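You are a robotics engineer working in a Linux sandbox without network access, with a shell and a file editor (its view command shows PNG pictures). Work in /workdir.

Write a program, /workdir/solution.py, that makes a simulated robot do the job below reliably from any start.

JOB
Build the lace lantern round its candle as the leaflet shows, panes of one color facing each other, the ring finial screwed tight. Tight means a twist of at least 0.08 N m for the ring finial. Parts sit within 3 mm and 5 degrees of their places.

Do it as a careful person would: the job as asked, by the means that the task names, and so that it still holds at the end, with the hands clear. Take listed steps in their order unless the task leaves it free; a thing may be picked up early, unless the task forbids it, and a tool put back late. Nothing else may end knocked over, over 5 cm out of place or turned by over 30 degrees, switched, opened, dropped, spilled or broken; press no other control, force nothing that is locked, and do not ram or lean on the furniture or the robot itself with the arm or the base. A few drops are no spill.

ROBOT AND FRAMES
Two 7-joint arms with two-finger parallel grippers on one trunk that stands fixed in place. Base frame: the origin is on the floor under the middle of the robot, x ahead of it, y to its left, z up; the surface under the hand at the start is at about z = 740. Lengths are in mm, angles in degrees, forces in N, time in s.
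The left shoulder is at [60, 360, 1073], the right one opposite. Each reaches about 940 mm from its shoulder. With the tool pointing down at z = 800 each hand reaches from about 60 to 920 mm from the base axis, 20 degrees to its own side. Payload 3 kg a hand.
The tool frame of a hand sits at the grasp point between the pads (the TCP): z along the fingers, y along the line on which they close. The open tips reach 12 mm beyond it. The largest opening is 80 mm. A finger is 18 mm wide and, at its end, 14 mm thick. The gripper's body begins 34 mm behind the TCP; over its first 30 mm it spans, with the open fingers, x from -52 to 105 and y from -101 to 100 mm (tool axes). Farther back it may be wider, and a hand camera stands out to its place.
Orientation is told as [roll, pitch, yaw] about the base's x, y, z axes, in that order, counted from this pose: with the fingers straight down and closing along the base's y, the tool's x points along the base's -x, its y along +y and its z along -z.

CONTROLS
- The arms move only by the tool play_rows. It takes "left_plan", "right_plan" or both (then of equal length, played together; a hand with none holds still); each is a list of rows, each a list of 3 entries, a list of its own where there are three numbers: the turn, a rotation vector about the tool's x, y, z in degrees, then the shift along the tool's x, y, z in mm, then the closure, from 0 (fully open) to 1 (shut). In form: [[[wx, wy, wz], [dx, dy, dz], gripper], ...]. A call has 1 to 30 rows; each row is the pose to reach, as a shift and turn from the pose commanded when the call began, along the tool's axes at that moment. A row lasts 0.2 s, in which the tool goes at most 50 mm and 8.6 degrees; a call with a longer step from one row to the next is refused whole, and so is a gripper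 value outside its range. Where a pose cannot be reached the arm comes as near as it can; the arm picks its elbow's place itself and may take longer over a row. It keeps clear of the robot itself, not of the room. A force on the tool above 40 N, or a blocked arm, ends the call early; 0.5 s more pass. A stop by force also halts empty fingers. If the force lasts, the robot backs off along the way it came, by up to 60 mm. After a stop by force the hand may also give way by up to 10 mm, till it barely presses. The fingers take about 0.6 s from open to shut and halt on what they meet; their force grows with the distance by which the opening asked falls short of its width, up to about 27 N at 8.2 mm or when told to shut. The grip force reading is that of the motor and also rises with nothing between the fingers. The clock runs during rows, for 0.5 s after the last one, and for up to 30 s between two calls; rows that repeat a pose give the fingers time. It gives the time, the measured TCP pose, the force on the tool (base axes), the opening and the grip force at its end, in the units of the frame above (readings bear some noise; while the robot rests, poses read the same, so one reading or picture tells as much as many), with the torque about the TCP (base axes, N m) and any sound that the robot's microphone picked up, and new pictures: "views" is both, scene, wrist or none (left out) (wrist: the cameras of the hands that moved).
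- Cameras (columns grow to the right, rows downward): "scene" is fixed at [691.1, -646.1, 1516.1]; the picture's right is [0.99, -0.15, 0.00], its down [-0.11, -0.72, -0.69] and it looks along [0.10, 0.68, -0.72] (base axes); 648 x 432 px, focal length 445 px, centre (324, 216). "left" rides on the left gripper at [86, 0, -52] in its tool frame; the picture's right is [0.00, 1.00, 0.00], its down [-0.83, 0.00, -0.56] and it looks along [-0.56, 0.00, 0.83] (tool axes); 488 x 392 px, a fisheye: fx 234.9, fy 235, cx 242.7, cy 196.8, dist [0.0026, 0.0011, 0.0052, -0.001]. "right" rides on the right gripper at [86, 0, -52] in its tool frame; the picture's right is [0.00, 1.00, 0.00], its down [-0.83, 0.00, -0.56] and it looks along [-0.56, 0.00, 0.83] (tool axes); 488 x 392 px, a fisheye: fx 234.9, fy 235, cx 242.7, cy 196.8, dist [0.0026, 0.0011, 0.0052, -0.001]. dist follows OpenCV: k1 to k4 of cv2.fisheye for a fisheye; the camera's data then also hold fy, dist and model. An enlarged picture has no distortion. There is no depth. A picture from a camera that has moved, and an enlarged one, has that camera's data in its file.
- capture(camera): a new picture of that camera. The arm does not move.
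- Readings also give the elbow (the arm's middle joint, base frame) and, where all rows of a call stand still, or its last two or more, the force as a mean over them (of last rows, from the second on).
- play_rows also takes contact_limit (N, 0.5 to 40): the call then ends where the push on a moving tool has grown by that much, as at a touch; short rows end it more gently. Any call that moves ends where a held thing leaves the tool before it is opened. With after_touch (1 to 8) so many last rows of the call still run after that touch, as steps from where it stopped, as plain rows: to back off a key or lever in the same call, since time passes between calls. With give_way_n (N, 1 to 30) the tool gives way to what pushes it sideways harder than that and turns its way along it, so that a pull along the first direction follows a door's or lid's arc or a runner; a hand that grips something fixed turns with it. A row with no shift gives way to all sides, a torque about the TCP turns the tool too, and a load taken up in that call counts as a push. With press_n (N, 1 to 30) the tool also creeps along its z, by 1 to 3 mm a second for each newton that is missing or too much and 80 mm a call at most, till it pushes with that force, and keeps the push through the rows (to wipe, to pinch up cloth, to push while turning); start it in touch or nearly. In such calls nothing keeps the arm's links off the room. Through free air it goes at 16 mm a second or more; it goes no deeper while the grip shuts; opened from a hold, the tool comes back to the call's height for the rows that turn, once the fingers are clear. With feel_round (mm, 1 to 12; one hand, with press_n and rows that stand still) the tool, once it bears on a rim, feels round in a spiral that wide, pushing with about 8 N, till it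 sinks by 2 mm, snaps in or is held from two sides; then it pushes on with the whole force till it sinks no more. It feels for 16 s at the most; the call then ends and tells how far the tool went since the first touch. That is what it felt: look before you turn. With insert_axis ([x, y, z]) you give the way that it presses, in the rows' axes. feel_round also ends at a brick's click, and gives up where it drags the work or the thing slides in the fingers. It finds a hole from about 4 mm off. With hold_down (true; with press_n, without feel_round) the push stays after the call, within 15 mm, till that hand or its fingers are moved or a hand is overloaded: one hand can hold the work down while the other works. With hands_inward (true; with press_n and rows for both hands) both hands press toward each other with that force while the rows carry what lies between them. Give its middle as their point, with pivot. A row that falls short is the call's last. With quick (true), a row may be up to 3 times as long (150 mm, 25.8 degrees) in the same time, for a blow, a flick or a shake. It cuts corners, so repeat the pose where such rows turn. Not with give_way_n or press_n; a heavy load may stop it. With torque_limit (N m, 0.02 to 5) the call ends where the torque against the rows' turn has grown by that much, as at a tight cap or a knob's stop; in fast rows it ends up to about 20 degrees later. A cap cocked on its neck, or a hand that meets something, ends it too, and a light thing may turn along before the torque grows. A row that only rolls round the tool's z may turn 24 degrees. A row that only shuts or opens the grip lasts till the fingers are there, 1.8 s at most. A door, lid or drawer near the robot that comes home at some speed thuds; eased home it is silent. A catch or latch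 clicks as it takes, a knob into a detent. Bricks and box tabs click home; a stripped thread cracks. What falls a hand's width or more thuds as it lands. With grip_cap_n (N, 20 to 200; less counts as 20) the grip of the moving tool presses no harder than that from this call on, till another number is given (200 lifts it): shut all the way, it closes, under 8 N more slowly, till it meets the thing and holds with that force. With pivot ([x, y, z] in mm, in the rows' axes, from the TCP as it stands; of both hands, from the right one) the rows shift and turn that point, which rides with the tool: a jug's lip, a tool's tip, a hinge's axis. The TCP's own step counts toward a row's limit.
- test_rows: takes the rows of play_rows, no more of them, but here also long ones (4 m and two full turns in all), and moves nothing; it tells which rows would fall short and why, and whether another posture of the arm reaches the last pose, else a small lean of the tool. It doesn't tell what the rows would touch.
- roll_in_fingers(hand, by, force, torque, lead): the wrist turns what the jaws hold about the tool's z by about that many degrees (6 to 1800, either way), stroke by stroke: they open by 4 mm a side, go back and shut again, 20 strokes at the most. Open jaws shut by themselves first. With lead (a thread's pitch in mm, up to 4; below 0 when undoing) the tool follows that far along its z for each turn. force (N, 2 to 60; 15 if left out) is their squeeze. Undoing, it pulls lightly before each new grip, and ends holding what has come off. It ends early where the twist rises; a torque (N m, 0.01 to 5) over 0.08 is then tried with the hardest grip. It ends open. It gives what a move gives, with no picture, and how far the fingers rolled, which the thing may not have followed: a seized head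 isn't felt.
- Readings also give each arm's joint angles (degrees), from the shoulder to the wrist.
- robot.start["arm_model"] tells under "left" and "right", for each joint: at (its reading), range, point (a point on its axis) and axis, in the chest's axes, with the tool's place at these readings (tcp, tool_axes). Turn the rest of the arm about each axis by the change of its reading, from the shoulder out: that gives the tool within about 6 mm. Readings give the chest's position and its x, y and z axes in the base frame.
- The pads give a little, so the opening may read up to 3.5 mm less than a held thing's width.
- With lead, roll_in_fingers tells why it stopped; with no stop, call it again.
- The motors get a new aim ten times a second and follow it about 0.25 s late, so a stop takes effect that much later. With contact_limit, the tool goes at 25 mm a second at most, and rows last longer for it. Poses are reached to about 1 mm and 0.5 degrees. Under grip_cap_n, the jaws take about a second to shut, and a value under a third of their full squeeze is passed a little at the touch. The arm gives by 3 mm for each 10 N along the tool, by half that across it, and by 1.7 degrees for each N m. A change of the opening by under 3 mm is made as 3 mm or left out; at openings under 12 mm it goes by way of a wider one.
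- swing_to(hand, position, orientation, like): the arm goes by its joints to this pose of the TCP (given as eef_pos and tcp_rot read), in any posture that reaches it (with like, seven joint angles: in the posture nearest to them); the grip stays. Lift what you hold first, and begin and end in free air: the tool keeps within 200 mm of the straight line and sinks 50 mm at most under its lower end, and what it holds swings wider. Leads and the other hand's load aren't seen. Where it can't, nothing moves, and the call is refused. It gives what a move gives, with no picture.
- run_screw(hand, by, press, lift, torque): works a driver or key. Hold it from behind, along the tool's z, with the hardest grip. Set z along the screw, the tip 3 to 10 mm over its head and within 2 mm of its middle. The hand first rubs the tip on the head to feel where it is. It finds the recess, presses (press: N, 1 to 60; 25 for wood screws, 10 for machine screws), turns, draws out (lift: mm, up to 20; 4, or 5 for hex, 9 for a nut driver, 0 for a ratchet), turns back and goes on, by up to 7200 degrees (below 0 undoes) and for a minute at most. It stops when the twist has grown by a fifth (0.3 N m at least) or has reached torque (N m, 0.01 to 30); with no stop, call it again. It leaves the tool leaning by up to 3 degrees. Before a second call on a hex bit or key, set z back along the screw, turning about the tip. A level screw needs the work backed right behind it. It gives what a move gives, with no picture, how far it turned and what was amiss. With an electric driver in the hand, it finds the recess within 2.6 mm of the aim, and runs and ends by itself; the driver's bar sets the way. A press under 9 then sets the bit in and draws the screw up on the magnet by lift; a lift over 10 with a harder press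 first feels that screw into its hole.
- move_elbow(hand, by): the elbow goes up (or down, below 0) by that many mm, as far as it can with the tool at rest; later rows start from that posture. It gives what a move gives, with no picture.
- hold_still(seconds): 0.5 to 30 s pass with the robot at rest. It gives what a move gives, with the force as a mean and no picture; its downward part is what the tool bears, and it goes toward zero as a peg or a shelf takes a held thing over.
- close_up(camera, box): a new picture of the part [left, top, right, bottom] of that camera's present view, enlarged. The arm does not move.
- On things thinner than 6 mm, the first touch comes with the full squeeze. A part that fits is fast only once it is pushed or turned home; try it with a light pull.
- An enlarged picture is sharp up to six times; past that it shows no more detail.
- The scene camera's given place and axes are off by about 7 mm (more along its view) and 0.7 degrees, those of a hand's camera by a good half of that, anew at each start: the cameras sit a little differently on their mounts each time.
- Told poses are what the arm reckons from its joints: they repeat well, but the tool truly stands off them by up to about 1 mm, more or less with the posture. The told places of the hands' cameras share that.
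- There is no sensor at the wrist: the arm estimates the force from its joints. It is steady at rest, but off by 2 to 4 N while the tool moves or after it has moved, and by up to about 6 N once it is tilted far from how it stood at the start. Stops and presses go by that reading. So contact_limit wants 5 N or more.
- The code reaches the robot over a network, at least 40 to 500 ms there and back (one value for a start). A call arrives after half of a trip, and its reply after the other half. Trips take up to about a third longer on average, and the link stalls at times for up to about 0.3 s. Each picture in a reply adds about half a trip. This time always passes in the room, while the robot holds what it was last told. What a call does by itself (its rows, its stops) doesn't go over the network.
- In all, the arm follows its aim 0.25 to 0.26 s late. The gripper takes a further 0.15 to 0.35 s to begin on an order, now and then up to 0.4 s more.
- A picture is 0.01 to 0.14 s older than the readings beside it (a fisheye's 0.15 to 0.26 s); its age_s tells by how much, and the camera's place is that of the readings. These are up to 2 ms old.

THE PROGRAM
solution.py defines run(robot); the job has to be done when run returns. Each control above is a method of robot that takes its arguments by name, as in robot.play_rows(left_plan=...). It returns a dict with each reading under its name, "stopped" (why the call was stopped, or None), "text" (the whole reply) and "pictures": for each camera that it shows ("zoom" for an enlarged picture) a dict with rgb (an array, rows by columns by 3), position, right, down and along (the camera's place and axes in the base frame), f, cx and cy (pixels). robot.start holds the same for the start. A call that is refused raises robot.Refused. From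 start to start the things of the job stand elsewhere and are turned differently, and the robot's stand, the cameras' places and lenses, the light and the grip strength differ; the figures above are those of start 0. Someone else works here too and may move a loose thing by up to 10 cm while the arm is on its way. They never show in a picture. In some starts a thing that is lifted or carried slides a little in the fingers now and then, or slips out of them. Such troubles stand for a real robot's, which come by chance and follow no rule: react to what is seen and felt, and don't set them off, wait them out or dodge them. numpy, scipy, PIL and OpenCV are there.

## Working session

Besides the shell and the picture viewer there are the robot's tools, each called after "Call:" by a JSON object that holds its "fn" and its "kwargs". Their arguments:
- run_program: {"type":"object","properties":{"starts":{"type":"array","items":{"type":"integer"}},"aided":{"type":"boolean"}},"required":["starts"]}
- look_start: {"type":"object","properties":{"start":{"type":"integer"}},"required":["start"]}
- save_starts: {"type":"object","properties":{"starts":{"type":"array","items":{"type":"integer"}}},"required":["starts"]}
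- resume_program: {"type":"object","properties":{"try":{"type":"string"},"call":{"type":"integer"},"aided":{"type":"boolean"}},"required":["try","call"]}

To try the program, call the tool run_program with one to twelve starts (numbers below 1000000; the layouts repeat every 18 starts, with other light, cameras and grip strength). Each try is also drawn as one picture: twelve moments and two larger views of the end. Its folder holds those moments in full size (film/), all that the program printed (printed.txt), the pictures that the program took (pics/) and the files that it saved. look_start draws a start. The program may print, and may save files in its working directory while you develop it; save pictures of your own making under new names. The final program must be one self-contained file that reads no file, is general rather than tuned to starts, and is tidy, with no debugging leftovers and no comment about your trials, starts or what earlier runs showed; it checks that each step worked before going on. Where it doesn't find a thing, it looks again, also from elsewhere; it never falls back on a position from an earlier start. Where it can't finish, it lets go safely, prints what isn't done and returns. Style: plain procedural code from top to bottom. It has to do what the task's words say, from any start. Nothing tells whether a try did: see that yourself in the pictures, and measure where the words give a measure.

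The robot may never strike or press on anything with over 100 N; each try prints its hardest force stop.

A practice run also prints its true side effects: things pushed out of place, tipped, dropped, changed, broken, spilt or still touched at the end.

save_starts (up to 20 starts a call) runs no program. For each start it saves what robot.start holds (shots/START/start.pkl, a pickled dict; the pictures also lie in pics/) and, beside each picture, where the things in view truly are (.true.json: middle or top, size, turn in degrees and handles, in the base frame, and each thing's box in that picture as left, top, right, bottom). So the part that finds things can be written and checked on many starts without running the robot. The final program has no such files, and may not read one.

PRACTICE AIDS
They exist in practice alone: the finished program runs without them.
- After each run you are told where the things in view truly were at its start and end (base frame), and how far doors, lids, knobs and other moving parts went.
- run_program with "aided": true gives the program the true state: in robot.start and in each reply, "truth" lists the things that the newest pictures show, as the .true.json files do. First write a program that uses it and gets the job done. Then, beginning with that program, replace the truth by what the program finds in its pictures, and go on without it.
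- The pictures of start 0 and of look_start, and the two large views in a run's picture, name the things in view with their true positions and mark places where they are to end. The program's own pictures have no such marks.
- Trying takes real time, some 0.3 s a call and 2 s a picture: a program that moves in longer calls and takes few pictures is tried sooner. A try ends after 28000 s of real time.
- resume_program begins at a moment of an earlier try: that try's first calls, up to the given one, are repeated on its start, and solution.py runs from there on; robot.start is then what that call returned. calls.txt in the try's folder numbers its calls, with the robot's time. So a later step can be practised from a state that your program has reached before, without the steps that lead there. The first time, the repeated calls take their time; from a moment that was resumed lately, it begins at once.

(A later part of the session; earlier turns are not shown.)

```bash
cd /workdir; cat src/e_plan.py
```

```text
# ---------------------------------------------------------------- planning

ORDER = ("plinth", "socket", "candle", "post", "teal", "pink", "frame", "roof", "finial")
MOVABLE = {"frame": 90, "roof": 70, "socket": 40, "candle": 40, "finial": 15}      # with the bother of moving each
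LEEWAY = {"least": 5.0}                # the least room and reach that a planned move must have to spare
STEEP = 50                             # the lean up to which a part is taken by its top

BODY = [((-34, 34), (-101, 101), (-105, -34)), ((-54, -34), (-55, 55), (-105, -38)),
        ((34, 108), (-28, 28), (-100, -38)), ((-58, 58), (-58, 58), (-250, -105))]
HAND = bulk(*[block(*box) for box in BODY])


def skin(box, step):
    points = block(*[np.linspace(low, high, int((high - low) / step) + 2) for low, high in box])
    return points[((points == points.min(0)) | (points == points.max(0))).any(1)]


BODY_POINTS = np.vstack([skin(box, step) for box, step in zip(BODY, (14, 14, 14, 28))])
FINGER_POINTS = np.r_[skin(((-8.5, 8.5), (0, 14), (-5, 11.5)), 8), block((-10, 0, 10), [21], [-12]),
                      block((-10, 0, 10), (14, 27), (-20, -30))]
BALL = np.vstack([disc(np.cos(a), np.sin(a), int(14 * np.cos(a)) + 1) for a in np.radians([-90, -65, -40, -15, 20])])


def clearance(points, obstacles, least=30.0):
    for solid, pose in obstacles:
        own = carry(inv(pose), points)
        own = own[((own > solid["corners"].min(0) - least) & (own < solid["corners"].max(0) + least)).all(1)]
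        for faces in solid["faces"] if len(own) else []:
            least = min(least, (own @ faces[:, :3].T + faces[:, 3]).max(1).min())
    return least


def wrist_of(hand, tool):
    """Where the wrist's axes meet while the forearm points at the shoulder."""
    axis = tool[:3, 2]
    toward = shoulder(hand) - tool[:3, 3]
    return tool[:3, 3] - 207 * axis + 88 * unit(toward - axis * (toward @ axis))


def room(hand, tool, opening, obstacles):
    """The free room round forearm and hand; the fingers, whose shape is known best, are granted 4 mm more."""
    finger = FINGER_POINTS + [0, opening / 2, 0]
    fingers, body = carry(tool, np.r_[finger, finger * [1, -1, 1]]), carry(tool, BODY_POINTS)
    free = clearance(fingers, obstacles)
    if min(free, fingers[:, 2].min() - TABLE) < 0.9:
        return 0.0
    wrist = wrist_of(hand, tool)
    back = unit(shoulder(hand) - wrist)
    inward = unit(np.cross(back, tool[:3, 2])) * SIDE[hand]
    arm = (wrist + np.array([0 * back, 65 * inward, 90 * back + 60 * inward]))[:, None] + 72 * BALL
    return min(free + 4, clearance(np.r_[body, np.vstack(arm)], obstacles), body[:, 2].min() - TABLE)


def reach_left(hand, tool):
    return 719 - norm(shoulder(hand) - wrist_of(hand, tool))


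def twist(hand, tool):
    """How far the wrist is turned from the middle of its range."""
    return split(hand, tool)[6] - bearing(hand, tool[:3, 3]) + 45 * SIDE[hand]


def spare(hand, tool):
    """What is left of the arm's reach in mm, or of its wrist's turn in half degrees."""
    return min(reach_left(hand, tool), 2 * (158 - abs(twist(hand, tool))))


def raised(pose, height):
    return move(z=height) @ pose


def burden(hand, tool, lift, opening, obstacles, limit=np.inf):
    """How awkward it is to come straight down to this pose from lift higher; infinite where it can't be done."""
    reach = min(spare(hand, tool), spare(hand, raised(tool, lift)))
    cost = lean_of(tool @ DOWN) / 8 + max(0, 35 - reach) / 4
    if reach < LEEWAY["least"] - 1 or cost > limit:
        return np.inf
    free = min(room(hand, raised(tool, height), opening, obstacles) for height in np.linspace(0, lift, 4))
    return cost + max(0, 14 - free) / 2 if free >= LEEWAY["least"] else np.inf


GRIPS = {                              # width gripped, opening to come with, pads' middle on the part, yaw step, leans
    "plinth": (34.5, 47, (0, 41.75, 14.5), 90, (0, 12)),
    "socket": (48, 62, (0, 0, 26), 20, (0, 10, 20, 30)),
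    "candle": (36.6, 52, (0, 0, 38), 20, (0, 10, 20, 30)),
    "post": (18, 32, (0, 0, 122), 90, (0, 8, 16, 24)),
    "teal": (73, 80, (0, 0, 101), 180, (0, 6, 12, 18, 24)),
    "pink": (73, 80, (0, 0, 101), 180, (0, 6, 12, 18, 24)),
    "frame": (30, 43, (0, 42, 9), 90, (0, 10)),
    "roof": (24, 38, (0, 0, 46), 90, (0, 10)),
    "finial": (5.6, 24, (0, 0, 31), 180, (0,))}
SIDE_GRIPS = {                         # for a part that lies: width, opening, places along it, TCP's heights over them
    "socket": (48, 62, [8], [0]),
    "candle": (36.6, 52, [12], [0]),
    "post": (18, 34, (75, 55, 35, 95, 115), [6]),
    "teal": (73, 80, (60, 40, 20, 85), (6, 10.5)),
    "pink": (73, 80, (60, 40, 20, 85), (6, 10.5)),
    "finial": (19.6, 36, [2.5], [0])}


def tipped(pads, tip, side, lean):
    """The tool pose that brings the pads to this pose, tipped about their x, turned, and leant about their y."""
    return pads @ spin(x=tip) @ spin(z=side) @ spin(y=lean) @ DOWN @ move(z=-6)


def top_grasps(name, step=None, leans=None):
    """The grasps by which a part can be set in its seat: tool pose on the part, width and opening."""
    size, opening, point, usual_step, usual_leans = GRIPS[kind(name)]
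    leans = leans or usual_leans
    return [(tipped(spin(z=yaw) @ move(*point), 0, side, lean), size, opening)
            for yaw in range(0, 360, step or usual_step) for side in ((0, 180) if point[1] else (0,))
            for lean in sorted({*leans, *np.negative(leans)})]


def off_table(tool, height):
    """A tool pose raised till the fingertips are at least so high over the table."""
    return raised(tool, max(0, TABLE + height - carry(tool, FINGER_POINTS)[:, 2].min()))


def side_grasps(name, pose, side):
    """The grasps from above across a part that lies; with side 0 the camera is at its foot."""
    if kind(name) not in SIDE_GRIPS:
        return []
    size, opening, places, heights = SIDE_GRIPS[kind(name)]
    steep = inv(pose) @ spin(z=heading_of(pose) + side)
    if kind(name) in SLENDER:
        period = shape(name)["period"]
        steep = spin(z=(np.degrees(np.arctan2(steep[0, 1], steep[1, 1])) + period / 2) % period - period / 2) @ steep
    steep[:3, 3] = 0
    grasps = [inv(pose) @ off_table(pose @ move(z=along) @ steep @ spin(y=lean) @ DOWN @ move(z=-height), 1)
              for along, height, lean in itertools.product(places, heights, (0, -12, 12, -24, 24, -36, 36))]
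    body = skin(bounds(name).T, 15)
    return [(grasp, size, opening) for grasp in grasps if clearance(body, [(HAND, grasp)]) > 4]


def end_grasps(pose):
    """The grasps from above on a lying finial, between the foot of its hub and the top of its ring."""
    grasps = []
    for side, lean in itertools.product((90, -90), (0, -12, 12, -24, 24)):
        tool = spin(z=heading_of(pose) + side) @ spin(y=lean) @ DOWN @ move(5 * np.sign(lean), 0, -11.5)
        grasps.append((inv(pose) @ off_table(move(*carry(pose, 21.3 * UP)[:2]) @ tool, 1), 42.5, 54))
    return grasps


def takers(name, held):
    """The grasps by which the other hand can take a part by its top while one hand holds it so."""
    return [(grasp, size, opening) for grasp, size, opening in top_grasps(name, leans=[0])
            if (name == "finial" or abs((held @ grasp)[1, 1]) > 0.98) and (held @ grasp)[2, 2] > -0.8
            and clearance(carry(held @ grasp, np.r_[BODY_POINTS, FINGER_POINTS]), [(HAND, np.eye(4))]) > 6
            and (grasp[2, 3] - inv(held)[2, 3] > 35 or kind(name) not in SLENDER)]


def usual_grasps(name, pose=None):
    """The grasps from which a part gets to its seat, at once or by way of the other hand."""
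    pose = WORLD[name] if pose is None else pose
    if lean_of(pose) > STEEP:
        return [choice for choice in side_grasps(name, pose, 0) if takers(name, inv(choice[0]))]
    offsets = (0, 5, -5) if lean_of(pose) > 8 else [0]
    return [(grasp @ move(x), size, opening) for x in offsets for grasp, size, opening in top_grasps(name)]


def other_grasps(name):
    """Awkward grasps that will do to move a part from a tight or far spot."""
    pose = WORLD[name]
    if lean_of(pose) > 25:
        return side_grasps(name, pose, 0) + side_grasps(name, pose, 180) + end_grasps(pose) * (name == "finial")
    if name == "socket":
        return top_grasps(name, 5, range(20, 57, 4)) + [
            (tipped(spin(z=yaw) @ move(0, 22.2, 25), -tip, side, lean), 5.6, 22)
            for yaw, tip, side, lean in itertools.product(range(0, 360, 8), range(12, 31, 3), (0, 180), (0, -12, 12))]
    if name == "candle":
        return top_grasps(name, 5, range(20, 57, 4)) + [
            (tipped(spin(z=yaw) @ move(z=38), tip, 0, lean), 36.6, 56)
            for yaw, tip, lean in itertools.product(range(0, 360, 10), (-24, -12, 12, 24), range(-44, 45, 11))]
    return []


def squared(grasp):
    """What becomes of a grasp from above once the pads have turned the part square to themselves."""
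    tip = np.degrees(np.arcsin(grasp[2, 1])) if grasp[2, 2] < -0.7 else 0
    return grasp @ move(z=6) @ spin(x=tip) @ move(z=-6)


def upright(name):
    return lean_of(WORLD[name]) <= STEEP


def lift_for(name):
    """How far above its grasp, or above where it is let go, the hand must be able to go straight up."""
    return {"post": 90, "teal": 115, "pink": 115}.get(kind(name), 50)


def best_goal(hand, name, grasp, opening, goals, limit=np.inf):
    """Of the poses that a held part may go to, the one that suits its grasp best, and at what cost."""
    best, obstacles = (limit, None), things(name)
    for goal in goals:
        tool = raised(goal @ grasp, 2 * (lean_of(goal) > STEEP))
        turning = abs(twist(hand, tool)) / 200
        cost = turning + burden(hand, tool, lift_for(name), opening, obstacles, best[0] - turning)
        if cost < best[0]:
            best = cost, goal
    return best


def plan(name, goals=None, grasps=None):
    """The easiest way to take a part and bring it to one of the goals: hand, grasp, width, opening and goal."""
    pose, obstacles, best, least = WORLD[name], things(name), None, np.inf
    grasps = sorted(usual_grasps(name) if grasps is None else grasps, key=lambda grasp: lean_of(pose @ grasp[0] @ DOWN))
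    for (grasp, size, opening), hand in itertools.product(grasps, HANDS):
        cost = max(0, -SIDE[hand] * pose[1, 3]) / 100
        cost += 2 * sum((name, hand) == tried[:2] and norm((grasp - tried[2])[:3, :3]) < 0.3 for tried in TRIED)
        cost += burden(hand, pose @ grasp, lift_for(name), opening, obstacles, least - cost)
        more, goal = 0, None
        if goals and cost < least:
            more, goal = best_goal(hand, name, squared(grasp), opening, goals, least - cost)
        if cost + more < least and (goal is not None or not goals) and room(hand, pose @ grasp, size, obstacles) > 0:
            best, least = (hand, grasp, size, opening, goal), cost + more
    return best


def meeting(giver):
    """Where a hand can offer its part so that the other takes it by the top: pose, grasp, width and opening."""
    (name, held), options = HELD[giver], []
    for grasp, size, opening in takers(name, held):
        between = held @ grasp
        down, across = unit(between[:3, 2] + UP), unit(between[:3, 2] - UP) * SIDE[giver]
        turned = np.eye(4)
        turned[:3, :3] = np.cross(across, -down), across, -down
        for azimuth in (0, 20, -20):
            tool = move(560, 0, 1020) @ spin(z=azimuth) @ turned
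            cost = max(abs(twist(giver, tool)), abs(twist(OTHER[giver], tool @ between))) + abs(azimuth)
            options.append((cost, tool, grasp, size, opening))
    if not options:
        raise Trouble("the %s leaves no room for the other hand" % name)
    return min(options, key=lambda option: option[0])[1:]


def ground_gap(cells, outline, obstacles):
    """For each cell, how far an outline laid on it stays from the obstacles, seen from above."""
    least = np.full(len(cells), 999.0)
    for solid, pose in obstacles:
        other = carry(pose, solid["corners"])[:, :2]
        sides = ConvexHull((other[:, None] - outline[None, :, :2]).reshape(-1, 2)).equations
        least = np.minimum(least, (cells[:, :2] @ sides[:, :2].T + sides[:, 2]).max(1))
    return least


def lantern_site(fixed):
    """The best pose for the plinth where both arms reach all of the lantern; the fixed things can't make way."""
    cells, best, least = grid((560, -180), (790, 181), 8), None, np.inf
    stretch = np.max([norm(cells[:, :2] - shoulder(hand)[:2], axis=1) for hand in HANDS], axis=0)
    for yaw in range(0, 90, 6):
        outline = corners("plinth", spin(z=yaw))
        cost = np.maximum(stretch, 725) + np.maximum(0, stretch - 750) * 2 + np.maximum(0, stretch - 775) * 5
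        cost[(stretch > 815) | (on_mat(cells[:, None] + outline).min(1) < 8)] = np.inf
        for name in set(WORLD) - {"plinth"}:
            free = ground_gap(cells, outline, [(shape(name), WORLD[name])])
            shifting = np.inf if name in fixed else MOVABLE.get(name, np.inf)
            cost += np.where(free < 9, shifting, np.maximum(0, 25 - free) * (name != "finial"))
        if cost.min() < least:
            best, least = move(*cells[cost.argmin()]) @ spin(z=yaw), cost.min()
    if best is None:
        raise Trouble("there is no room for the lantern")
    return best


def parking_places(name, keep_off):
    """Free poses on the mat for a part, the nearest first; it goes there lying unless it stands now and can do so."""
    rest, period = spin(z=heading_of(WORLD[name])) @ lying(name), 360
    if upright(name) and kind(name) not in SLENDER:
        rest, period = spin(z=yaw_of(WORLD[name])), shape(name)["period"]
    cells, places = grid((540, -560), (880, 561), 20), []
    for yaw in range(0, period or 1, 30):
        outline = corners(name, spin(z=yaw) @ rest)
        free = ground_gap(cells, outline, things(name) + keep_off)
        cost = norm(cells[:, :2] - WORLD[name][:2, 3], axis=1) + 5 * np.maximum(0, 35 - free)
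        cost[(free < 14) | (on_mat(cells[:, None] + outline).min(1) < 8)] = np.inf
        places += [(cost[k], move(*cells[k]) @ spin(z=yaw) @ rest) for k in np.argsort(cost)[:25] if cost[k] < np.inf]
    return [pose for _, pose in sorted(places, key=lambda place: place[0])]


def in_the_way(name, site):
    return ground_gap(np.zeros((1, 3)), corners(name, WORLD[name]), [(MODELS["plinth"], site)])[0] < 8


def handy(name, pose, site, limit=7.0):
    """Whether a part at this pose can be taken with ease in its turn, with the lantern standing at the site."""
    gone = [other for other in WORLD if kind(other) in ORDER[:ORDER.index(kind(name))] and kind(name) not in SLENDER]
    obstacles = things(name, "plinth", "lantern", *gone) + [(MODELS["tower"], site)]
    return any(burden(hand, pose @ grasp, lift_for(name), opening, obstacles, limit) < limit
               for grasp, _, opening in usual_grasps(name, pose) for hand in HANDS)


def alike(name, poses):
    """All the poses in which a part looks and fits as it does in these."""
    return [pose @ spin(z=yaw) for pose in poses
            for yaw in range(0, 360, 20 if name == "finial" and lean_of(pose) < 20 else shape(name)["period"] or 20)]
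```

```bash
cd /workdir; cat src/f_look.py
```

```text
# ---------------------------------------------------------------- getting about and looking

LOOKOUTS = [{"left": (640, 190), "right": (640, -230)}, {"left": (600, 330), "right": (600, -60)},
            {"left": (690, 40), "right": (690, -400)}]
SURE, CERTAIN = 0.3, 0.6               # the scores from which a thing counts as seen, and as beyond doubt


def in_reach(hand, tool):
    """A pose drawn toward the shoulder till the arm reaches it."""
    while reach_left(hand, tool) < 8:
        tool = move(*5 * unit((shoulder(hand) - tool[:3, 3]) * [1, 1, 0])) @ tool
    return tool


def rest_pose(hand, height=1060):
    return join([660, 430 * SIDE[hand], height, 0, 0, 0, 0])


def at_height(hand, tool, height):
    """A pose raised to at least this height, as far as the arm reaches there."""
    return in_reach(hand, raised(tool, max(0, height - tool[2, 3])))


def unwind(hand):
    """Swings an arm whose shoulder has wound up toward its stop back into its first posture, high over the work."""
    if abs(LINK[hand + "_joint angles"][0]) > 110:
        play({hand: way(hand, AT[hand], at_height(hand, AT[hand], 1130))})
        if AT[hand][2, 3] > 1020:
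            call("swing_to", hand=hand, position=rest_pose(hand, 1130)[:3, 3].tolist(), orientation=[0, 0, 0],
                 like=LINK["robot"].start[hand + "_joint angles"])
            note(hand, told(hand))


def travel(hand, goal):
    """Goes up, over and down, just so high that the hand and its load pass over everything."""
    name, held = HELD.get(hand, (None, None))
    obstacles = things(name)
    load = carry(held, skin(bounds(name).T, 15)) if name else FINGER_POINTS
    if gap(AT[hand], goal)[0] < 15 and gap(AT[hand], goal)[1] < 10:
        return go(hand, goal, speed=100)
    if gap(AT[hand], goal)[0] > 60:
        unwind(hand)
    for height in np.arange(min(max(AT[hand][2, 3], goal[2, 3]), 1100), 1101, 12):
        ends = [at_height(hand, tool, height) for tool in (AT[hand], goal)]
        if all(room(hand, tool, OPENING[hand] if not name else width(hand), obstacles) > 20
               and clearance(carry(tool, load), obstacles) > 24 and carry(tool, load)[:, 2].min() > TABLE + 25
               for tool in ends + way(hand, *ends, 100)):
            break
    return go(hand, *ends, goal)


def stand_by(hand):
    if gap(AT[hand], rest_pose(hand))[0] > 10:
        travel(hand, rest_pose(hand))


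def wide_views(places):
    """A wide picture of the mat from each hand, taken above these places."""
    goals = {hand: join([*places[hand], 1120, 0, 12, 0, 0]) for hand in HANDS}
    for hand in HANDS:
        unwind(hand)
        go(hand, at_height(hand, AT[hand], 1060))
    if play({hand: way(hand, AT[hand], goals[hand]) for hand in HANDS}):
        raise Trouble("the hands did not get to their lookouts")
    return [photo(hand, block((x - 100, x + 340), (y - 330, y + 330), [TABLE])) for hand, (x, y) in places.items()]


def inspect(hand, name, pose, radius=9.0):
    """Looks closely where a thing should be; gives the picture, the thing's pose and how sure that is."""
    view = photo(hand, corners(name, pose)[:, None] + 1.5 * radius * np.array([[1, 1, 0], [-1, -1, 0]]))
    return (view, *refine([view], name, pose, radius))


def sight(hand, name, pose, radius=9.0):
    """Notes the pose of a thing that should be within radius of this one; gives the picture."""
    view, pose, sure = inspect(hand, name, pose, radius)
    if sure < SURE:
        raise Trouble("the %s is not where it should be" % name)
    WORLD[name] = pose
    return view


def weigh(name, options, scores):
    """Inspects poses, each by its hand, till one is beyond doubt; notes the best so far and its score."""
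    for pose, hand in options:
        if scores[name] < CERTAIN:
            _, pose, sure = inspect(hand, name, pose)
            if sure > scores[name]:
                WORLD[name], scores[name] = pose, sure


def best_placed(views, pose):
    """The hand whose wide view has a pose nearest to its middle."""
    return min(views, key=lambda view: norm(project(view, pose[:3, 3]) - view["centre"]))["hand"]


def find(names):
    """Looks for things all over the mat, from one lookout after another; gives the wide pictures taken."""
    scores, pictures = dict.fromkeys(names, SURE), []
    for places in LOOKOUTS:
        views = wide_views(places)
        pictures += views
        if not MAT:
            for view in views:
                learn_tint(view)
            find_mat(views)
        for name in names:
            if scores[name] < CERTAIN:
                weigh(name, candidates(views, name, rests(name)[:1])[:4], scores)
        if min(scores.values()) >= CERTAIN:
            break
    if min(scores.values()) == SURE:
        raise Trouble("not found: " + ", ".join(name for name in names if scores[name] == SURE))
    return pictures


def look_round(point):
    """Three close pictures of the place round a point, from different sides."""
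    hand = min(HANDS, key=lambda hand: norm(shoulder(hand) - point) + 250 * (hand in HELD))
    stand_by(OTHER[hand])
    views = []
    for x, y in ((66, 110), (-64, -110), (26, 0)):
        travel(hand, in_reach(hand, join([point[0] + x, point[1] + y, 1110 if hand in HELD else 990, 0, 0, 0, 0])))
        views.append(photo(hand, point + block((-85, 85), (-85, 85), (-40, 40))))
    return views


def hunt(name, pictures, least):
    """Seeks a thing that may have been moved or have fallen; notes its surest pose, if that scores above least."""
    cells = over_mat()
    guesses = [pose for pose, _ in candidates(pictures, name, rests(name))[:4]]
    spots = ([carve(pictures, name, cells)] if name != "lantern" else []) + guesses
    for spot in distinct([move(*middle_of(name, pose)) for pose in spots], 40, 3):
        point = spot[:3, 3]
        views = look_round(point)
        found = [refine(views, name, pose, 9) for pose in guesses if norm(middle_of(name, pose) - point) < 50]
        if name != "lantern":
            pose, sure = settle(views, name, carve(views, name, cells[norm(cells - point, axis=1) < 100]))
            found.append((pose, sure - 0.1 * (kind(name) not in SLENDER)))
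        for pose, sure in found:
            if sure > least:
                WORLD[name], least = pose, sure
        if least >= CERTAIN:
            return


def find_again(names):
    """Looks for things where they were or were going, and hunts for those that are not clearly there."""
    scores, pictures = dict.fromkeys(names, SURE), []
    for places in LOOKOUTS:
        views = wide_views(places)
        pictures += views
        for name in names:
            weigh(name, [(pose, best_placed(views, pose)) for pose in [WORLD[name], *ROUTE.get(name, [])]], scores)
        if min(scores.values()) >= CERTAIN:
            return
    for name in sorted(names, key=scores.get):
        if scores[name] < CERTAIN:
            hunt(name, pictures, scores[name] + 0.1)


def level(hand):
    """Trims the tilt of a hand's camera against the level plinth, and then its place against the fingers."""
    travel(hand, in_reach(hand, join([*WORLD["plinth"][:2, 3] - [50, -40 * SIDE[hand]], 960, 0, 5, 0, 0])))
    view, pose, sure = inspect(hand, "plinth", WORLD["plinth"], 14)
    seen, share = fit([view], shape("plinth"), pose, (3, 3, 3, 1, 1, 1), things("plinth"))
    trusted = sure > SURE and share > 0.6 and lean_of(seen) < 2
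    if not calibrate(hand, np.degrees(np.cross(seen[:3, 2], UP)) if trusted else None):
        print("The %s camera could not be checked against its fingers." % hand)


def unpack_racks(views):
    """Notes the posts and panes in their racks one by one, the panes by their colours."""
    posts, panes = WORLD.pop("postrack"), WORLD.pop("panerack")
    WORLD.update(poststand=posts, panestand=panes)
    for k, seat in enumerate(MODELS["postrack"]["seats"]):
        WORLD["post %d" % k] = posts @ seat
    seats = [panes @ seat for seat in MODELS["panerack"]["seats"]]
    face = block([0], np.linspace(-34, 34, 18), (107, 103, 99))
    tealness = [sum(shows(view, colours(view)["teal"], carry(seat, face)).mean()
                    - shows(view, colours(view)["pink"], carry(seat, face)).mean() for view in views) for seat in seats]
    for k, name in zip(np.argsort(tealness), ("pink 0", "pink 1", "teal 0", "teal 1")):
        WORLD[name] = seats[k]


def survey():
    for hand in HANDS:
        calibrate(hand)
    views = find(["plinth", "frame", "roof", "postrack", "panerack", "candle", "socket", "finial"])
    find_leaflet(views)
    unpack_racks(views)
    for hand in HANDS:
        stand_by(OTHER[hand])
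        level(hand)
```

```bash
cd /workdir; cat src/g_steps.py; cat dev/dbg.py
```

```text
# ---------------------------------------------------------------- taking and setting down

def holds(hand):
    return GRIPPED[hand] - 3.5 < width(hand) < GRIPPED[hand] + 1.5


def check_held(hand):
    if not holds(hand):
        raise Trouble("the %s is no longer in the fingers" % HELD[hand][0])


def see_held(hand, views):
    """Measures how the held part sits in the fingers; tells whether it could be made out."""
    check_held(hand)
    (name, held), tool = HELD[hand], AT[hand]
    moves = nudges(tool, span(7.5, 1.5), [0], np.arange(-18, 26, 1.5), [0], span(20, 2), [0])
    pose, share = best_fit(views, shape(name), tool @ held, (3, 1, 3, 1, 4, 1.5), things(name), tool, moves)
    if share > 0.3:
        HELD[hand] = name, inv(tool) @ pose
        note(hand, tool)
    return share > 0.3


def touch_down(hand):
    """Brings fingertips that are near the table to a millimetre over it, by touch, for a grip on a thin edge."""
    feel(hand, raised(AT[hand], -7), 5)
    go(hand, raised(told(hand), 1.2), speed=20)


def grip(name, choice):
    """Closes a hand on a part as planned, after two looks on the way; gives the hand."""
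    if not choice:
        raise Trouble("no hand gets at the " + name)
    hand, grasp, size, opening, _ = choice
    TRIED.append((name, hand, grasp))
    stand_by(OTHER[hand])
    OPENING[hand], GRIPPED[hand], planned = opening, size, WORLD[name]
    for height, radius in ((50, 12), (27, 4)):
        travel(hand, raised(WORLD[name] @ grasp, height))
        sight(hand, name, WORLD[name], radius)
        if gap(planned, WORLD[name])[0] > 14:
            raise Trouble("the %s has moved" % name)
    tool = off_table(WORLD[name] @ grasp, 2.7)
    go(hand, raised(tool, 25), speed=60)
    if feel(hand, tool, 25) > 3:
        raise Trouble("the fingers met something on their way to the " + name)
    if size > 40 and not upright(name) and carry(tool, FINGER_POINTS)[:, 2].min() < TABLE + 3:
        touch_down(hand)
    jaws(hand, 0)
    if not holds(hand):
        jaws(hand, opening)
        raise Trouble("the fingers missed the " + name)
    HELD[hand], ROUTE[name] = (name, inv(squared(inv(WORLD[name]) @ AT[hand]))), [WORLD[name]]
    return hand


def take(name, choice):
    hand = grip(name, choice)
    go(hand, raised(AT[hand], 22), speed=50)
    check_held(hand)
    return hand


def let_go(hand, wider=12, rise=45):
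    jaws(hand, GRIPPED[hand] + wider)
    del HELD[hand]
    go(hand, in_reach(hand, raised(AT[hand], rise)), speed=100)


def set_down(hand, goal):
    name = HELD[hand][0]
    ROUTE[name].append(goal)
    travel(hand, raised(goal, 22) @ inv(HELD[hand][1]))
    see_held(hand, [photo(hand, corners(name, WORLD[name]), 16)])
    go(hand, raised(goal, 18) @ inv(HELD[hand][1]), speed=60)
    left = feel(hand, raised(goal, 0.3) @ inv(HELD[hand][1]), 14)
    check_held(hand)
    if left > 6:
        raise Trouble("the %s met something on its way down" % name)
    let_go(hand, 14)
    sight(hand, name, goal)


def goal_for(hand, goals):
    """The best of these poses for the part that a hand holds, or None."""
    name, held = HELD[hand]
    return best_goal(hand, name, inv(held), min(80, GRIPPED[hand] + 12), goals)[1]


def put_back(hand):
    """Sets the held part down where it came from, or else on a free spot."""
    name = HELD[hand][0]
    for goals in (ROUTE[name][:1], alike(name, parking_places(name, [])[:60])):
        goal = goal_for(hand, goals)
        if goal is not None:
            return set_down(hand, goal)
    raise Trouble("there is no place for the " + name)


def hand_over(giver):
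    """Passes a part that was lying to the other hand, which takes it by its top; gives that hand."""
    taker, name = OTHER[giver], HELD[giver][0]
    offer, grasp, GRIPPED[taker], OPENING[taker] = meeting(giver)
    travel(giver, offer)
    for back, slide in ((80, 15), (28, 3)):
        go(taker, WORLD[name] @ grasp @ move(z=-back))
        check_held(giver)
        view = photo(taker, corners(name, WORLD[name]), 12 + slide)
        moves = nudges(AT[giver], span(min(slide, 6), 1.5), span(3, 1.5), span(slide, 1.5), [0],
                       span(min(3 * slide, 21), 3), [0])
        pose, share = best_fit([view], shape(name), WORLD[name], (2, 2, 2, 2, 3, 0.7),
                               [(finger_model(width(giver)), AT[giver])], AT[giver], moves)
        if share < 0.3:
            raise Trouble("the %s can't be made out in the other hand" % name)
        HELD[giver], WORLD[name] = (name, inv(AT[giver]) @ pose), pose
    go(taker, WORLD[name] @ grasp @ move(z=-25), speed=60)
    feel(taker, WORLD[name] @ grasp, 25)
    jaws(taker, 0)
    if not holds(taker):
        raise Trouble("the %s was missed in passing it on" % name)
    del HELD[giver]
    HELD[taker] = name, inv(AT[taker]) @ WORLD[name]
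    jaws(giver, GRIPPED[giver] + 16)
    go(giver, AT[giver] @ move(z=-70), speed=120)
    stand_by(giver)
    return taker


def plan_shift(name, places):
    for grasps, k in itertools.product((None, other_grasps(name)), range(0, len(places), 10)):
        choice = plan(name, alike(name, places[k:k + 10]), grasps)
        if choice:
            return choice
    return None


def shift(name, places):
    """Moves a part to the first of these places that a hand can bring it to; tells whether there was one."""
    choice = plan_shift(name, places)
    if choice:
        set_down(take(name, choice), choice[-1])
        TRIED.pop()
    return bool(choice)


def park(name, site, keep_off=()):
    """Moves a part to where it is out of the lantern's way and easy to take later; tells whether it could."""
    places = parking_places(name, [(MODELS["tower"], site), *keep_off])
    for limit in (2.5, 7):
        if shift(name, list(itertools.islice((place for place in places if handy(name, place, site, limit)), 40))):
            return True
    return False


def unblock(name, site):
    """Moves away a neighbour that keeps the hands from a part; tells whether there was one."""
    grasps = usual_grasps(name) + other_grasps(name)
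    for other in sorted(set(MOVABLE) & set(WORLD) - {name}, key=lambda other: gap(WORLD[other], WORLD[name])[0])[:3]:
        pose = WORLD.pop(other)
        choice = plan(name, None, grasps)
        WORLD[other] = pose
        if choice and park(other, site, [(HAND, WORLD[name] @ choice[1])]):
            return True
    return False


# ---------------------------------------------------------------- putting parts in their seats

FITS = {                               # seats on the plinth, what forms them, and above a seat: mouth and letting go
    "socket": ([move(z=6)], "plinth", 14, 0.7),
    "candle": ([move(z=10)], "socket", 26, 0.7),
    "post": ([move(x, y, 6) for x, y, _ in POCKETS], "plinth", 14, 0.5),
    "teal": ([quarter @ move(42, 0, 20) for quarter in QUARTERS], "post", 122, 31),
    "pink": ([quarter @ move(42, 0, 20) for quarter in QUARTERS], "post", 122, 31),
    "frame": ([move(z=130)], "post", 12, 0.5),
    "roof": ([move(z=139)], "frame", 9, 0.5),
    "finial": ([move(z=190.7)], "roof", 9.5, 5)}


def free_seats(name):
    """The seats still open to a part; a pane goes opposite one of its own colour and beside the others."""
    seats = FITS[kind(name)][0]
    for other, taken in SEATED.items():
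        if kind(name) == kind(other) == "post":
            seats = [seat for seat in seats if gap(seat, taken)[0] > 10]
        elif {kind(name), kind(other)} <= {"teal", "pink"}:
            apart = 84 if kind(name) == kind(other) else 59
            seats = [seat for seat in seats if abs(gap(seat, taken)[0] - apart) < 10]
    return seats


def join_lantern(name, seat):
    """From now on the part is looked for and kept clear of as a piece of the lantern."""
    SEATED[name] = seat
    del WORLD[name]
    top = [other for other in SEATED if other in ("plinth", "frame", "roof")][-1]
    MODELS["lantern"] = model([placed(seat, shape(other)["edges"]) for other, seat in SEATED.items()],
                              [carry(seat, solid) for other, seat in SEATED.items() for solid in shape(other)["solids"]],
                              period=360, colour=shape(top)["colour"], spots=carry(SEATED[top], shape(top)["spots"]))


def see_lantern(views, radius):
    pose = move(*WORLD["lantern"][:2, 3], TABLE) @ spin(z=yaw_of(WORLD["lantern"]))
    moves = nudges(pose, span(radius, 1.5), span(radius, 1.5), [0], [0], [0], span(radius / 2, 1.5))
    pose, share = best_fit(views, shape("lantern"), pose, (3, 3, 0.7, 0.02, 0.02, 2), things("lantern"), pose, moves)
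    if share < 0.35:
        raise Trouble("the lantern is not where it stood")
    WORLD["lantern"] = pose


def mates_of(name, seat):
    return [other for other in SEATED if kind(other) == FITS[kind(name)][1] and norm((SEATED[other] - seat)[:2, 3]) < 65]


def see_seat(views, name, seat):
    """Where a seat truly is, going by the tops of the parts that form it."""
    base, meant, seen = WORLD["lantern"], [], []
    for mate in mates_of(name, seat):
        others = things("lantern") + [(shape(other), base @ pose) for other, pose in SEATED.items() if other != mate]
        spread = (0.4, 0.4, 0.2, 0.5, 0.5, 1) if kind(mate) == "post" else (1, 1, 0.5, 0.1, 0.1, 1)
        pose = fit(views, shape(mate), base @ SEATED[mate], spread, others, reaches=(1.6, 1.0, 0.6, 0.6))[0]
        top = oblong(5, 5, shape(mate)["corners"][:, 2].max())
        meant.append(carry(base @ SEATED[mate], top))
        seen.append(carry(pose, top))
    meant, seen = np.vstack(meant), np.vstack(seen)
    turn = np.angle(np.vdot((meant - meant.mean(0)) @ [1, 1j, 0], (seen - seen.mean(0)) @ [1, 1j, 0]), deg=True)
    return move(*seen.mean(0)) @ spin(z=turn) @ move(*-meant.mean(0)) @ base @ seat


def line_up(hand, name, seat):
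    """Brings the held part right over the mouth of its seat, by pictures that show both; gives the seat's pose."""
    mouth = FITS[kind(name)][2]
    travel(hand, raised(WORLD["lantern"] @ seat, mouth + 26) @ inv(HELD[hand][1]))
    for k in range(5):
        mates = np.vstack([corners(mate, WORLD["lantern"] @ SEATED[mate]) for mate in mates_of(name, seat)])
        whole = np.r_[corners(name, WORLD[name]), mates if k else corners("lantern", WORLD["lantern"])]
        views = [photo(hand, whole)]
        if k and kind(name) == "post":
            views.append(photo(hand, carry(WORLD["lantern"] @ seat, block((-22, 22), (-22, 22), (14, 45)))))
        if not see_held(hand, views):
            raise Trouble("the %s can't be made out in the fingers" % name)
        see_lantern(views, 3 if k else 9)
        place = see_seat(views, name, seat)
        distance, angle = gap(WORLD[name], raised(place, mouth + 5))
        go(hand, raised(place, mouth + 5) @ inv(HELD[hand][1]), speed=60)
        if distance < 1.2 and angle < 1:
            break
    return place


def feel_round(hand):
    """Lets the held part feel round on a rim under a light push; gives the level shift that came of it."""
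    start = told(hand)
    play({hand: [AT[hand]] * 3}, press_n=8, feel_round=3, insert_axis=(-UP @ AT[hand][:3, :3]).tolist())
    note(hand, told(hand))
    return move(*(AT[hand] - start)[:2, 3])


def lifts_roof(hand):
    """Tries the finial with a light pull; once its thread has caught, the roof comes along."""
    low, roof = AT[hand], WORLD["lantern"] @ SEATED["roof"]
    go(hand, raised(low, 5), speed=20)
    view, others = photo(hand, corners("roof", roof), 10), things("lantern")
    heights = np.arange(-1, 6.1, 0.5)
    worth = match(view, shape("roof"), roof, screens(view, others), np.array([move(z=z) for z in heights]), 0.5)
    if heights[worth.argmax()] < 2.2:
        return False
    feel(hand, low, 9)
    return True


def insert(hand, name, seat):
    """Lowers the held part into its seat; where it lands on the rim, it is lined up anew and then feels its way."""
    _, _, mouth, release = FITS[kind(name)]
    inside = max(release, mouth - 7)
    ROUTE[name] += [raised(WORLD["lantern"] @ seat, height) for height in (0, max(release, mouth - 5))]
    for k in range(4):
        tool = line_up(hand, name, seat) @ inv(HELD[hand][1])
        go(hand, raised(tool, mouth + 4), speed=60)
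        entered = feel(hand, raised(tool, inside), 9) < 2
        check_held(hand)
        if k and not entered:
            tool = feel_round(hand) @ tool
            entered = (AT[hand] - tool)[2, 3] < mouth - 3.5
        if name == "finial":
            entered = entered or lifts_roof(hand)
        elif entered and (AT[hand] - tool)[2, 3] > release:
            entered = feel(hand, raised(tool, release), 20) < 3
        if entered:
            return
        go(hand, raised(tool, mouth + 10), speed=60)
    raise Trouble("the %s does not go into its seat" % name)


def see_seated(hand, name, seat):
    """Looks how a part that was let go sits in the lantern."""
    view = photo(hand, np.r_[corners("lantern", WORLD["lantern"]), corners(name, WORLD["lantern"] @ seat)])
    WORLD[name] = WORLD["lantern"] @ seat
    see_lantern([view], 3)
    place = WORLD["lantern"] @ seat
    WORLD[name], share = fit([view], shape(name), place, (1.5, 1.5, 1.5, 1, 1, 2), things(name), place)
    if share < 0.35:
        raise Trouble("the %s is not seen in its seat" % name)


def seats_taken(name, slack=0.0):
    """The free seat that a part sits in, or at most slack above, as a list."""
    period, seats = shape(name)["period"] * (name != "finial"), []
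    for seat in free_seats(name):
        off = inv(WORLD["lantern"] @ seat) @ WORLD[name]
        yaw = (yaw_of(off) + period / 2) % period - period / 2 if period else 0
        distance = norm(off[:3, 3] - UP * np.clip(off[2, 3], -2, slack))
        if distance < 2.5 + slack / 3 and max(lean_of(off), abs(yaw)) < 3.5 + slack / 2:
            seats.append(seat)
    return seats


def bring_to_seat(name):
    """Takes a part, unless it is held already, and lowers it into a free seat; gives the hand and the seat."""
    release = FITS[kind(name)][3]
    goals = alike(name, [raised(WORLD["lantern"] @ seat, release) for seat in free_seats(name)])
    hand, goal = next(iter(HELD), None), None
    if not hand:
        for _ in range(4):
            choice = plan(name, goals if upright(name) else None)
            if choice or not (park(name, WORLD["lantern"]) or unblock(name, WORLD["lantern"])):
                break
        hand, goal = take(name, choice), choice[-1]
        if goal is None:
            hand = hand_over(hand)
    goal = goal_for(hand, goals) if goal is None else goal
    if goal is None:
        raise Trouble("the %s hand can't bring the %s to its seat" % (hand, name))
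    seat = raised(inv(WORLD["lantern"]) @ goal, -release)
    insert(hand, name, seat)
    return hand, seat


def fit_part(name):
    if not seats_taken(name):
        hand, seat = bring_to_seat(name)
        let_go(hand)
        see_seated(hand, name, seat)
    if not seats_taken(name):
        raise Trouble("the %s does not sit in its place" % name)
    join_lantern(name, seats_taken(name)[0])


# ---------------------------------------------------------------- the finial

THREAD, PITCH = 6.0, 1.0
PLAY = 4.5                             # how far the roof turns before the plinth follows


def see_turned(hand):
    """Looks at the lantern under the hand; gives how far it has turned clockwise since it was last seen."""
    before = WORLD["lantern"]
    view = photo(hand, carry(before, drum(70, 90, 190)))
    moves = nudges(before, span(4, 2), span(4, 2), [0], [0], [0], np.arange(-70, 19, 2))
    pose, share = best_fit([view], shape("lantern"), before, (3, 3, 1, 0.3, 0.3, 2), things("lantern"), before, moves)
    if share < 0.3:
        raise Trouble("the lantern can't be made out under the hand")
    WORLD["lantern"] = move(*pose[:2, 3], TABLE) @ spin(z=yaw_of(pose))
    return -yaw_of(inv(before) @ pose)


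def turn_about(hand, axis, angle, sink=0.0):
    """Turns the hand clockwise about an upright axis, sinking evenly."""
    parts = np.linspace(0, 1, int(abs(angle) / 16) + 3)[1:]
    path = [axis @ move(z=-sink * s) @ spin(z=-angle * s) @ inv(axis) @ AT[hand] for s in parts]
    stopped = play({hand: path})
    if stopped and stopped != SHORT:
        raise Trouble("the turning hand was stopped: " + stopped)
    note(hand, path[-1])


def regrip(hand, axis):
    """Lets go of the ring, goes back half a turn and grips it again across its middle."""
    held = HELD[hand][1]
    slid = held[2, 3] - GRIPS["finial"][2][2] - 6
    jaws(hand, 48)
    HELD[hand] = "finial", move(z=-slid) @ held
    turn_about(hand, axis, -180, slid)
    jaws(hand, 0)
    if not holds(hand):
        raise Trouble("the finial's ring was missed")


def screw_tight(hand, free):
    """Screws the finial down till it drags the whole lantern round on the mat, which takes about 0.2 N m.

    The first free degrees go in long strokes.
    """
    axis, turned, dragged = move(*WORLD["finial"][:3, 3]), 0.0, 0.0
    while dragged < PLAY + 8:
        if turned > 360 * (THREAD / PITCH + 3):
            raise Trouble("the finial does not get tight")
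        if twist(hand, AT[hand]) < -85:
            regrip(hand, axis)
        angle = min(max(free - turned, 30), twist(hand, AT[hand]) + 100)
        turn_about(hand, axis, angle, PITCH * angle / 360)
        turned += angle
        dragged += see_turned(hand)
    turn_about(hand, axis, 10, 0.8)
    see_turned(hand)
    turn_about(hand, axis, -PLAY, -0.8)


def fit_finial(name):
    """Sets the finial on the roof's stud, unless it is there already, and screws it tight."""
    if seats_taken(name, THREAD):
        hand, free = grip(name, plan(name)), 0
    else:
        hand, free = bring_to_seat(name)[0], 360 * (THREAD / PITCH - 0.6)
    try:
        screw_tight(hand, free)
        yaw = yaw_of(inv(WORLD["lantern"]) @ WORLD[name]) - PLAY
    finally:
        let_go(hand, 38, 30)
    seat = FITS[name][0][0] @ spin(z=yaw)
    see_seated(hand, name, seat)
    if not seats_taken(name):
        raise Trouble("the finial is not down on the roof")
    join_lantern(name, seat)


# ---------------------------------------------------------------- the job

def set_out_plinth(name):
    """Puts the plinth where both hands reach it, after clearing that spot."""
    fixed, stuck = [], True
    while stuck:
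        site = lantern_site(fixed)
        stuck = next((other for other in MOVABLE if in_the_way(other, site) and not park(other, site)), None)
        fixed.append(stuck)
    if not handy("finial", WORLD["finial"], site):
        park("finial", site)
    if not (shift(name, [site]) or unblock(name, site) and shift(name, [site])):
        raise Trouble("no hand gets at the plinth")
    WORLD["lantern"] = WORLD[name]
    join_lantern(name, np.eye(4))


def keep_handy(name):
    """Moves a part that will be hard to get at once the lantern is tall."""
    if not handy(name, WORLD[name], WORLD["lantern"]):
        park(name, WORLD["lantern"])


def free_hands():
    """Backs the hands away from the work, the empty ones first, and forgets what they have lost."""
    for hand in sorted(HANDS, key=lambda hand: hand in HELD):
        note(hand, told(hand))
        if hand not in HELD and OPENING[hand] == 0:
            jaws(hand, width(hand) + 12)
        away = raised(AT[hand], 50) if hand in HELD else AT[hand] @ move(z=-50)
        if AT[hand][2, 3] < 1060:
            play({hand: way(hand, AT[hand], in_reach(hand, away), 60)})
        if hand in HELD and not holds(hand):
            name = HELD.pop(hand)[0]
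            WORLD[name] = ROUTE[name][0]


def recover(keep):
    """After a mishap: looks where everything is now, and sets a held part down.

    The part named keep stays in the hand, provided it is held by its top.
    """
    free_hands()
    held = [name for name, _ in HELD.values()]
    find_again([name for name in sorted(WORLD, key="lantern".__ne__) if "colour" in shape(name) and name not in held])
    for hand, (name, pose) in list(HELD.items()):
        stand_by(OTHER[hand])
        if name != keep or pose[2, 2] > -0.8:
            put_back(hand)


def next_part(names, tries):
    """Of parts whose order is free, the one to go on with: a fallen one comes first if a hand gets at it."""
    waiting = [name for name, _ in HELD.values() if name in names] or [name for name in names if name not in SEATED]
    if len(waiting) > 1:
        waiting.sort(key=lambda name: lean_of(WORLD[name]) < 10)
        waiting = [name for name in waiting if plan(name, None, usual_grasps(name) + other_grasps(name))] or waiting
    return waiting[tries // 4 % len(waiting)]


def attempt(step, names):
    """Does a step of the job on one of these parts; after a mishap it puts things straight and tries again."""
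    name = None
    for k in range(10):
        LEEWAY["least"] = 5.0 if k < 2 else 1.0
        try:
            if k:
                recover(name if step in (fit_part, fit_finial) and k % 3 else None)
            name = next_part(names, k)
            return step(name)
        except Trouble as trouble:
            print("Setback with the %s: %s." % (name, trouble))
    raise Trouble("no way on with the " + name)


def lower_and_release(hand):
    """Lowers the held part right where it is, till it rests on something."""
    name = HELD[hand][0]
    feel(hand, raised(AT[hand], TABLE - corners(name, WORLD[name])[:, 2].min()))
    let_go(hand)


def withdraw():
    """Sets down what is still held and takes the hands clear, as far as that goes."""
    for hand in sorted(HANDS, key=lambda hand: hand in HELD):
        for step in (put_back, lower_and_release, stand_by):
            try:
                if hand in HELD or step is stand_by:
                    step(hand)
            except Trouble as trouble:
                print("In clearing the %s hand: %s." % (hand, trouble))


POSTS, PANES = ["post %d" % k for k in range(4)], ["teal 0", "pink 0", "teal 1", "pink 1"]
STEPS = [(set_out_plinth, ["plinth"]), (fit_part, ["socket"]), (fit_part, ["candle"]),
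         (keep_handy, ["finial"]), (keep_handy, ["roof"]), (keep_handy, ["frame"]),
         *[(fit_part, POSTS)] * 4, *[(fit_part, PANES)] * 4,
         (fit_part, ["frame"]), (fit_part, ["roof"]), (fit_finial, ["finial"])]


def run(robot):
    wake(robot)
    try:
        survey()
        for step, names in STEPS:
            attempt(step, names)
        print("The lantern is built and its finial is tight.")
    except Trouble as trouble:
        undone = {name: 0 for step, names in STEPS if step is not keep_handy for name in names if name not in SEATED}
        print("Stopped: %s. Not fitted: %s." % (trouble, ", ".join(undone)))
        free_hands()
    withdraw()


# ---- development hooks
import pickle as _pk, time as _tm, sys as _sys
np.set_printoptions(precision=2,suppress=True,linewidth=200)
_N=[0]; _T0=_tm.time(); _LOG=open('log.txt','w')
def log(*a):
    _print(f"[{LINK.get('calls',0)} {LINK.get('t',0):.0f}s]",*a,file=_LOG,flush=True)
def six(p): return np.r_[p[:3,3],turn_of(p)].round(1)
def state():
    return dict(WORLD=dict(WORLD),HELD=dict(HELD),SEATED=dict(SEATED),EYE=dict(EYE),TINT=dict(TINT),MAT=dict(MAT),OPENING=dict(OPENING),BIAS=dict(BIAS),GRIPPED=dict(GRIPPED),ROUTE={k:list(v) for k,v in ROUTE.items()},leaflet=MODELS.get('leaflet'))
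_photo=photo
def photo(hand,points,margin=4.0,tag=None):
    before=AT[hand]
    v=_photo(hand,points,margin); _N[0]+=1; v['n']=_N[0]
    tag=tag or _sys._getframe(1).f_code.co_name
    if tag=='inspect': tag=_sys._getframe(2).f_code.co_name
    d=inv(before)@AT[hand]
    _pk.dump(dict(v,image=v['image'].astype('uint8'),eye=EYE[hand],truth=LINK.get('truth'),cmd=before,state=state(),call=LINK['calls']),open(f'v{_N[0]:03d}_{tag}.pkl','wb'))
    log(' photo',_N[0],tag,hand[0],'f',round(v['f']),'track',six(d))
    return v
_call=call
def call(control,**a):
    r=_call(control,**a); LINK['calls']=LINK.get('calls',0)+1
    if r.get('truth'): LINK['truth']=r['truth']
    if 't' in r: LINK['t']=r['t']
    LINK['text']=r['text']
    heard=[l for l in r['text'].split('\n') if 'heard' in l or 'sound' in l]
    if r.get('stopped') or heard: log('  STOP',control,r.get('stopped'),heard,[LINK[h+'_contact_force'] for h in HANDS])
    return r
_KEY={'candle':'votive','frame':'crown','post':'grooved','teal':'teal lace','pink':'pink lace','lantern':'plinth','postrack':'post stand','panerack':'pane stand'}
def true(name):
    return [t for t in LINK.get('truth') or [] if _KEY.get(kind(name),kind(name)) in t['name']]
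def err(name,pose):
    T=true(name)
    if not T: return ''
    own={'lantern':'plinth','postrack':'poststand','panerack':'panestand'}.get(name,name)
    c=corners(own,pose); c=(c.min(0)+c.max(0))/2
    t=min(T,key=lambda t:norm(c-t['centre'])); return f"err {(c-t['centre']).round(1)} yaw {(yaw_of(pose)-t['yaw']+45)%90-45:.1f} tilt {lean_of(pose):.1f}/{t['tilt']}"
def _wrap(fn,after,before=None):
    f=globals()[fn]
    def g(*a,**k):
        if before: before(*a,**k)
        try: r=f(*a,**k)
        except Trouble as e:
            log('  TROUBLE in',fn,e); raise
        if after: after(r,*a,**k)
        return r
    globals()[fn]=g
_SH=[0]
_wrap('fit',lambda r,*a,**k:_SH.__setitem__(0,round(r[1],2)))
_wrap('refine',lambda r,v,n,p,rad:log('  refine',n,'share',_SH[0],'sure',round(r[1],2),'moved',np.round(gap(p,r[0]),1),err(n,r[0])))
_wrap('calibrate',lambda r,h,tilt=None:log('calibrate',h,r,tilt,np.r_[(inv(MOUNT)@EYE[h])[:3,3],turn_of(inv(MOUNT)@EYE[h])]))
_H=[None]
_wrap('see_held',lambda r,h,v:log('  held',HELD[h][0],_SH[0],'change',six(HELD[h][1]@inv(_H[0])),err(HELD[h][0],WORLD[HELD[h][0]])),lambda h,v:_H.__setitem__(0,HELD[h][1]))
_wrap('see_lantern',lambda r,v,rad:log('  lantern',_SH[0],WORLD['lantern'][:3,3],round(yaw_of(WORLD['lantern']),1),err('lantern',WORLD['lantern'])))
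_wrap('see_seat',lambda r,v,n,s:log('  seat',_SH[0],six(inv(WORLD['lantern']@s)@r),'part off',six(inv(r)@WORLD[n])))
_wrap('feel',lambda r,h,g,*a,**k:log('  feel left',round(r,1),'F',LINK[h+'_contact_force']))
_wrap('jaws',lambda r,h,o:log('  jaws',h,o,'->',r))
_wrap('see_seated',lambda r,h,n,s:log('  seated',_SH[0],six(inv(WORLD['lantern']@s)@WORLD[n]),err(n,WORLD[n])))
def _save(tag):
    _pk.dump(state(),open(f"s{LINK.get('calls',0):04d}_{tag.replace(' ','')}.pkl",'wb')); log('=====',tag,'real',round(_tm.time()-_T0))
_wrap('attempt',None,lambda s,n:s is not keep_handy and _save(([x for x in n if x not in SEATED]+n)[0]))
_wrap('recover',lambda r,k:_save('recovered'),lambda k:(log('RECOVER',k),_save('mishap')))
_wrap('feel_round',lambda r,h:log('  FEELROUND',six(r),[l for l in LINK['text'].split('\n') if 'felt' in l or 'sank' in l][:1]))
_wrap('park',None,lambda n,*a:log('== park',n))
_wrap('take',lambda r,n,c:log('  took',n,r,'lean',round(lean_of(AT[r]@DOWN)),'spare',round(spare(r,AT[r]))))
_wrap('go',None); _wrap('withdraw',lambda r:_save('end'))
def resume(robot,path):
    st=dict(robot.start); st['pictures']={h:robot.capture(camera=h)['pictures'][h] for h in HANDS}
    class Rb: pass
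    rb=Rb(); rb.start=st; wake(rb); LINK['robot']=robot
    import glob
    f=glob.glob(f'/workdir/runs/{path}*')[0]; st=_pk.load(open(f,'rb'))
    st=st.get('state',st)
    for k in ('WORLD','HELD','SEATED','EYE','TINT','MAT','OPENING','BIAS'): globals()[k].clear(); globals()[k].update(st[k])
    GRIPPED.update(st.get('GRIPPED',{})); ROUTE.update(st.get('ROUTE',{}))
    if st['leaflet']: MODELS['leaflet']=st['leaflet']
    if SEATED:
        n=list(SEATED)[-1]; WORLD[n]=0; join_lantern(n,SEATED[n])
    call('capture',camera='scene')
_wrap('hand_over',lambda r,g:_save('handed'),lambda g:log('== hand over',g))
_wrap('best_fit',lambda r,v,so,p,*a:(_SH.__setitem__(0,round(r[1],2)), _sys._getframe(2).f_code.co_name=='hand_over' and log('  seen',_SH[0],six(inv(p)@r[0]))))
_wrap('see_turned',lambda r,h:log('  turned',np.round(r,1),_SH[0],'twist',round(twist(h,AT[h])),[(t['centre'],t['yaw'],t['tilt']) for n in ('finial','roof','plinth') for t in true(n)],'F',LINK[h+'_contact_force']))
_print=print
def print(*a):
    _print(f"[{LINK.get('calls',0)}]",*[str(x)[:150] for x in a]); log('PRINT',*a)
def go_on(robot,path,first,mishap=False):
    resume(robot,path)
    for h in HANDS: note(h,AT[h])
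    try:
        rest=[]; left={}
        for s,n in STEPS:
            key=tuple(n); left.setdefault(key,len([x for x in n if x not in SEATED]))
            if s is keep_handy:
                if 'post 0' not in SEATED and left[key]: rest.append((s,n))
            elif left[key]: left[key]-=1; rest.append((s,n))
        if mishap: recover(first)
        for s,n in rest: attempt(s,n)
        print('built')
    except Trouble as e: print('Stopped',e); free_hands()
    withdraw()
_call2=call
def call(control,**a):
    r=_call2(control,**a)
    for h in HANDS:
        j=r.get(h+'_joint angles')
        if j is not None and abs(j[0])>95 and abs(j[0]-LINK.get('j'+h,0))>8: log('  JOINTS',h,j)
        if j is not None: LINK['j'+h]=j[0]
    if control=='play_rows' and 'out of reach' in r['text']: log('  SHORT',[l[:200] for l in r['text'].split('\n') if 'out of reach' in l])
    return r
_wrap('carve',lambda r,v,n,c:log('  carve',n,len(v),middle_of(n,r).round(),round(lean_of(r)),err(n,r)))
_wrap('settle',lambda r,v,n,p:log('  settle',n,round(r[1],2),middle_of(n,r[0]).round(),round(lean_of(r[0])),err(n,r[0])))
_wrap('hunt',lambda r,n,p,l:(log('  hunted',n,six(WORLD[n]),err(n,WORLD[n])),_print('  hunted',n,err(n,WORLD[n]))),lambda n,p,l:log('== hunt',n,round(l,2)))
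_wrap('touch_down',lambda r,h:log('  touch down tips',round(carry(AT[h],FINGER_POINTS)[:,2].min(),1)))
_wrap('grip',None,lambda n,c:c and log('== grip',n,c[0],'on part',six(c[1]),'width',c[2]))
```

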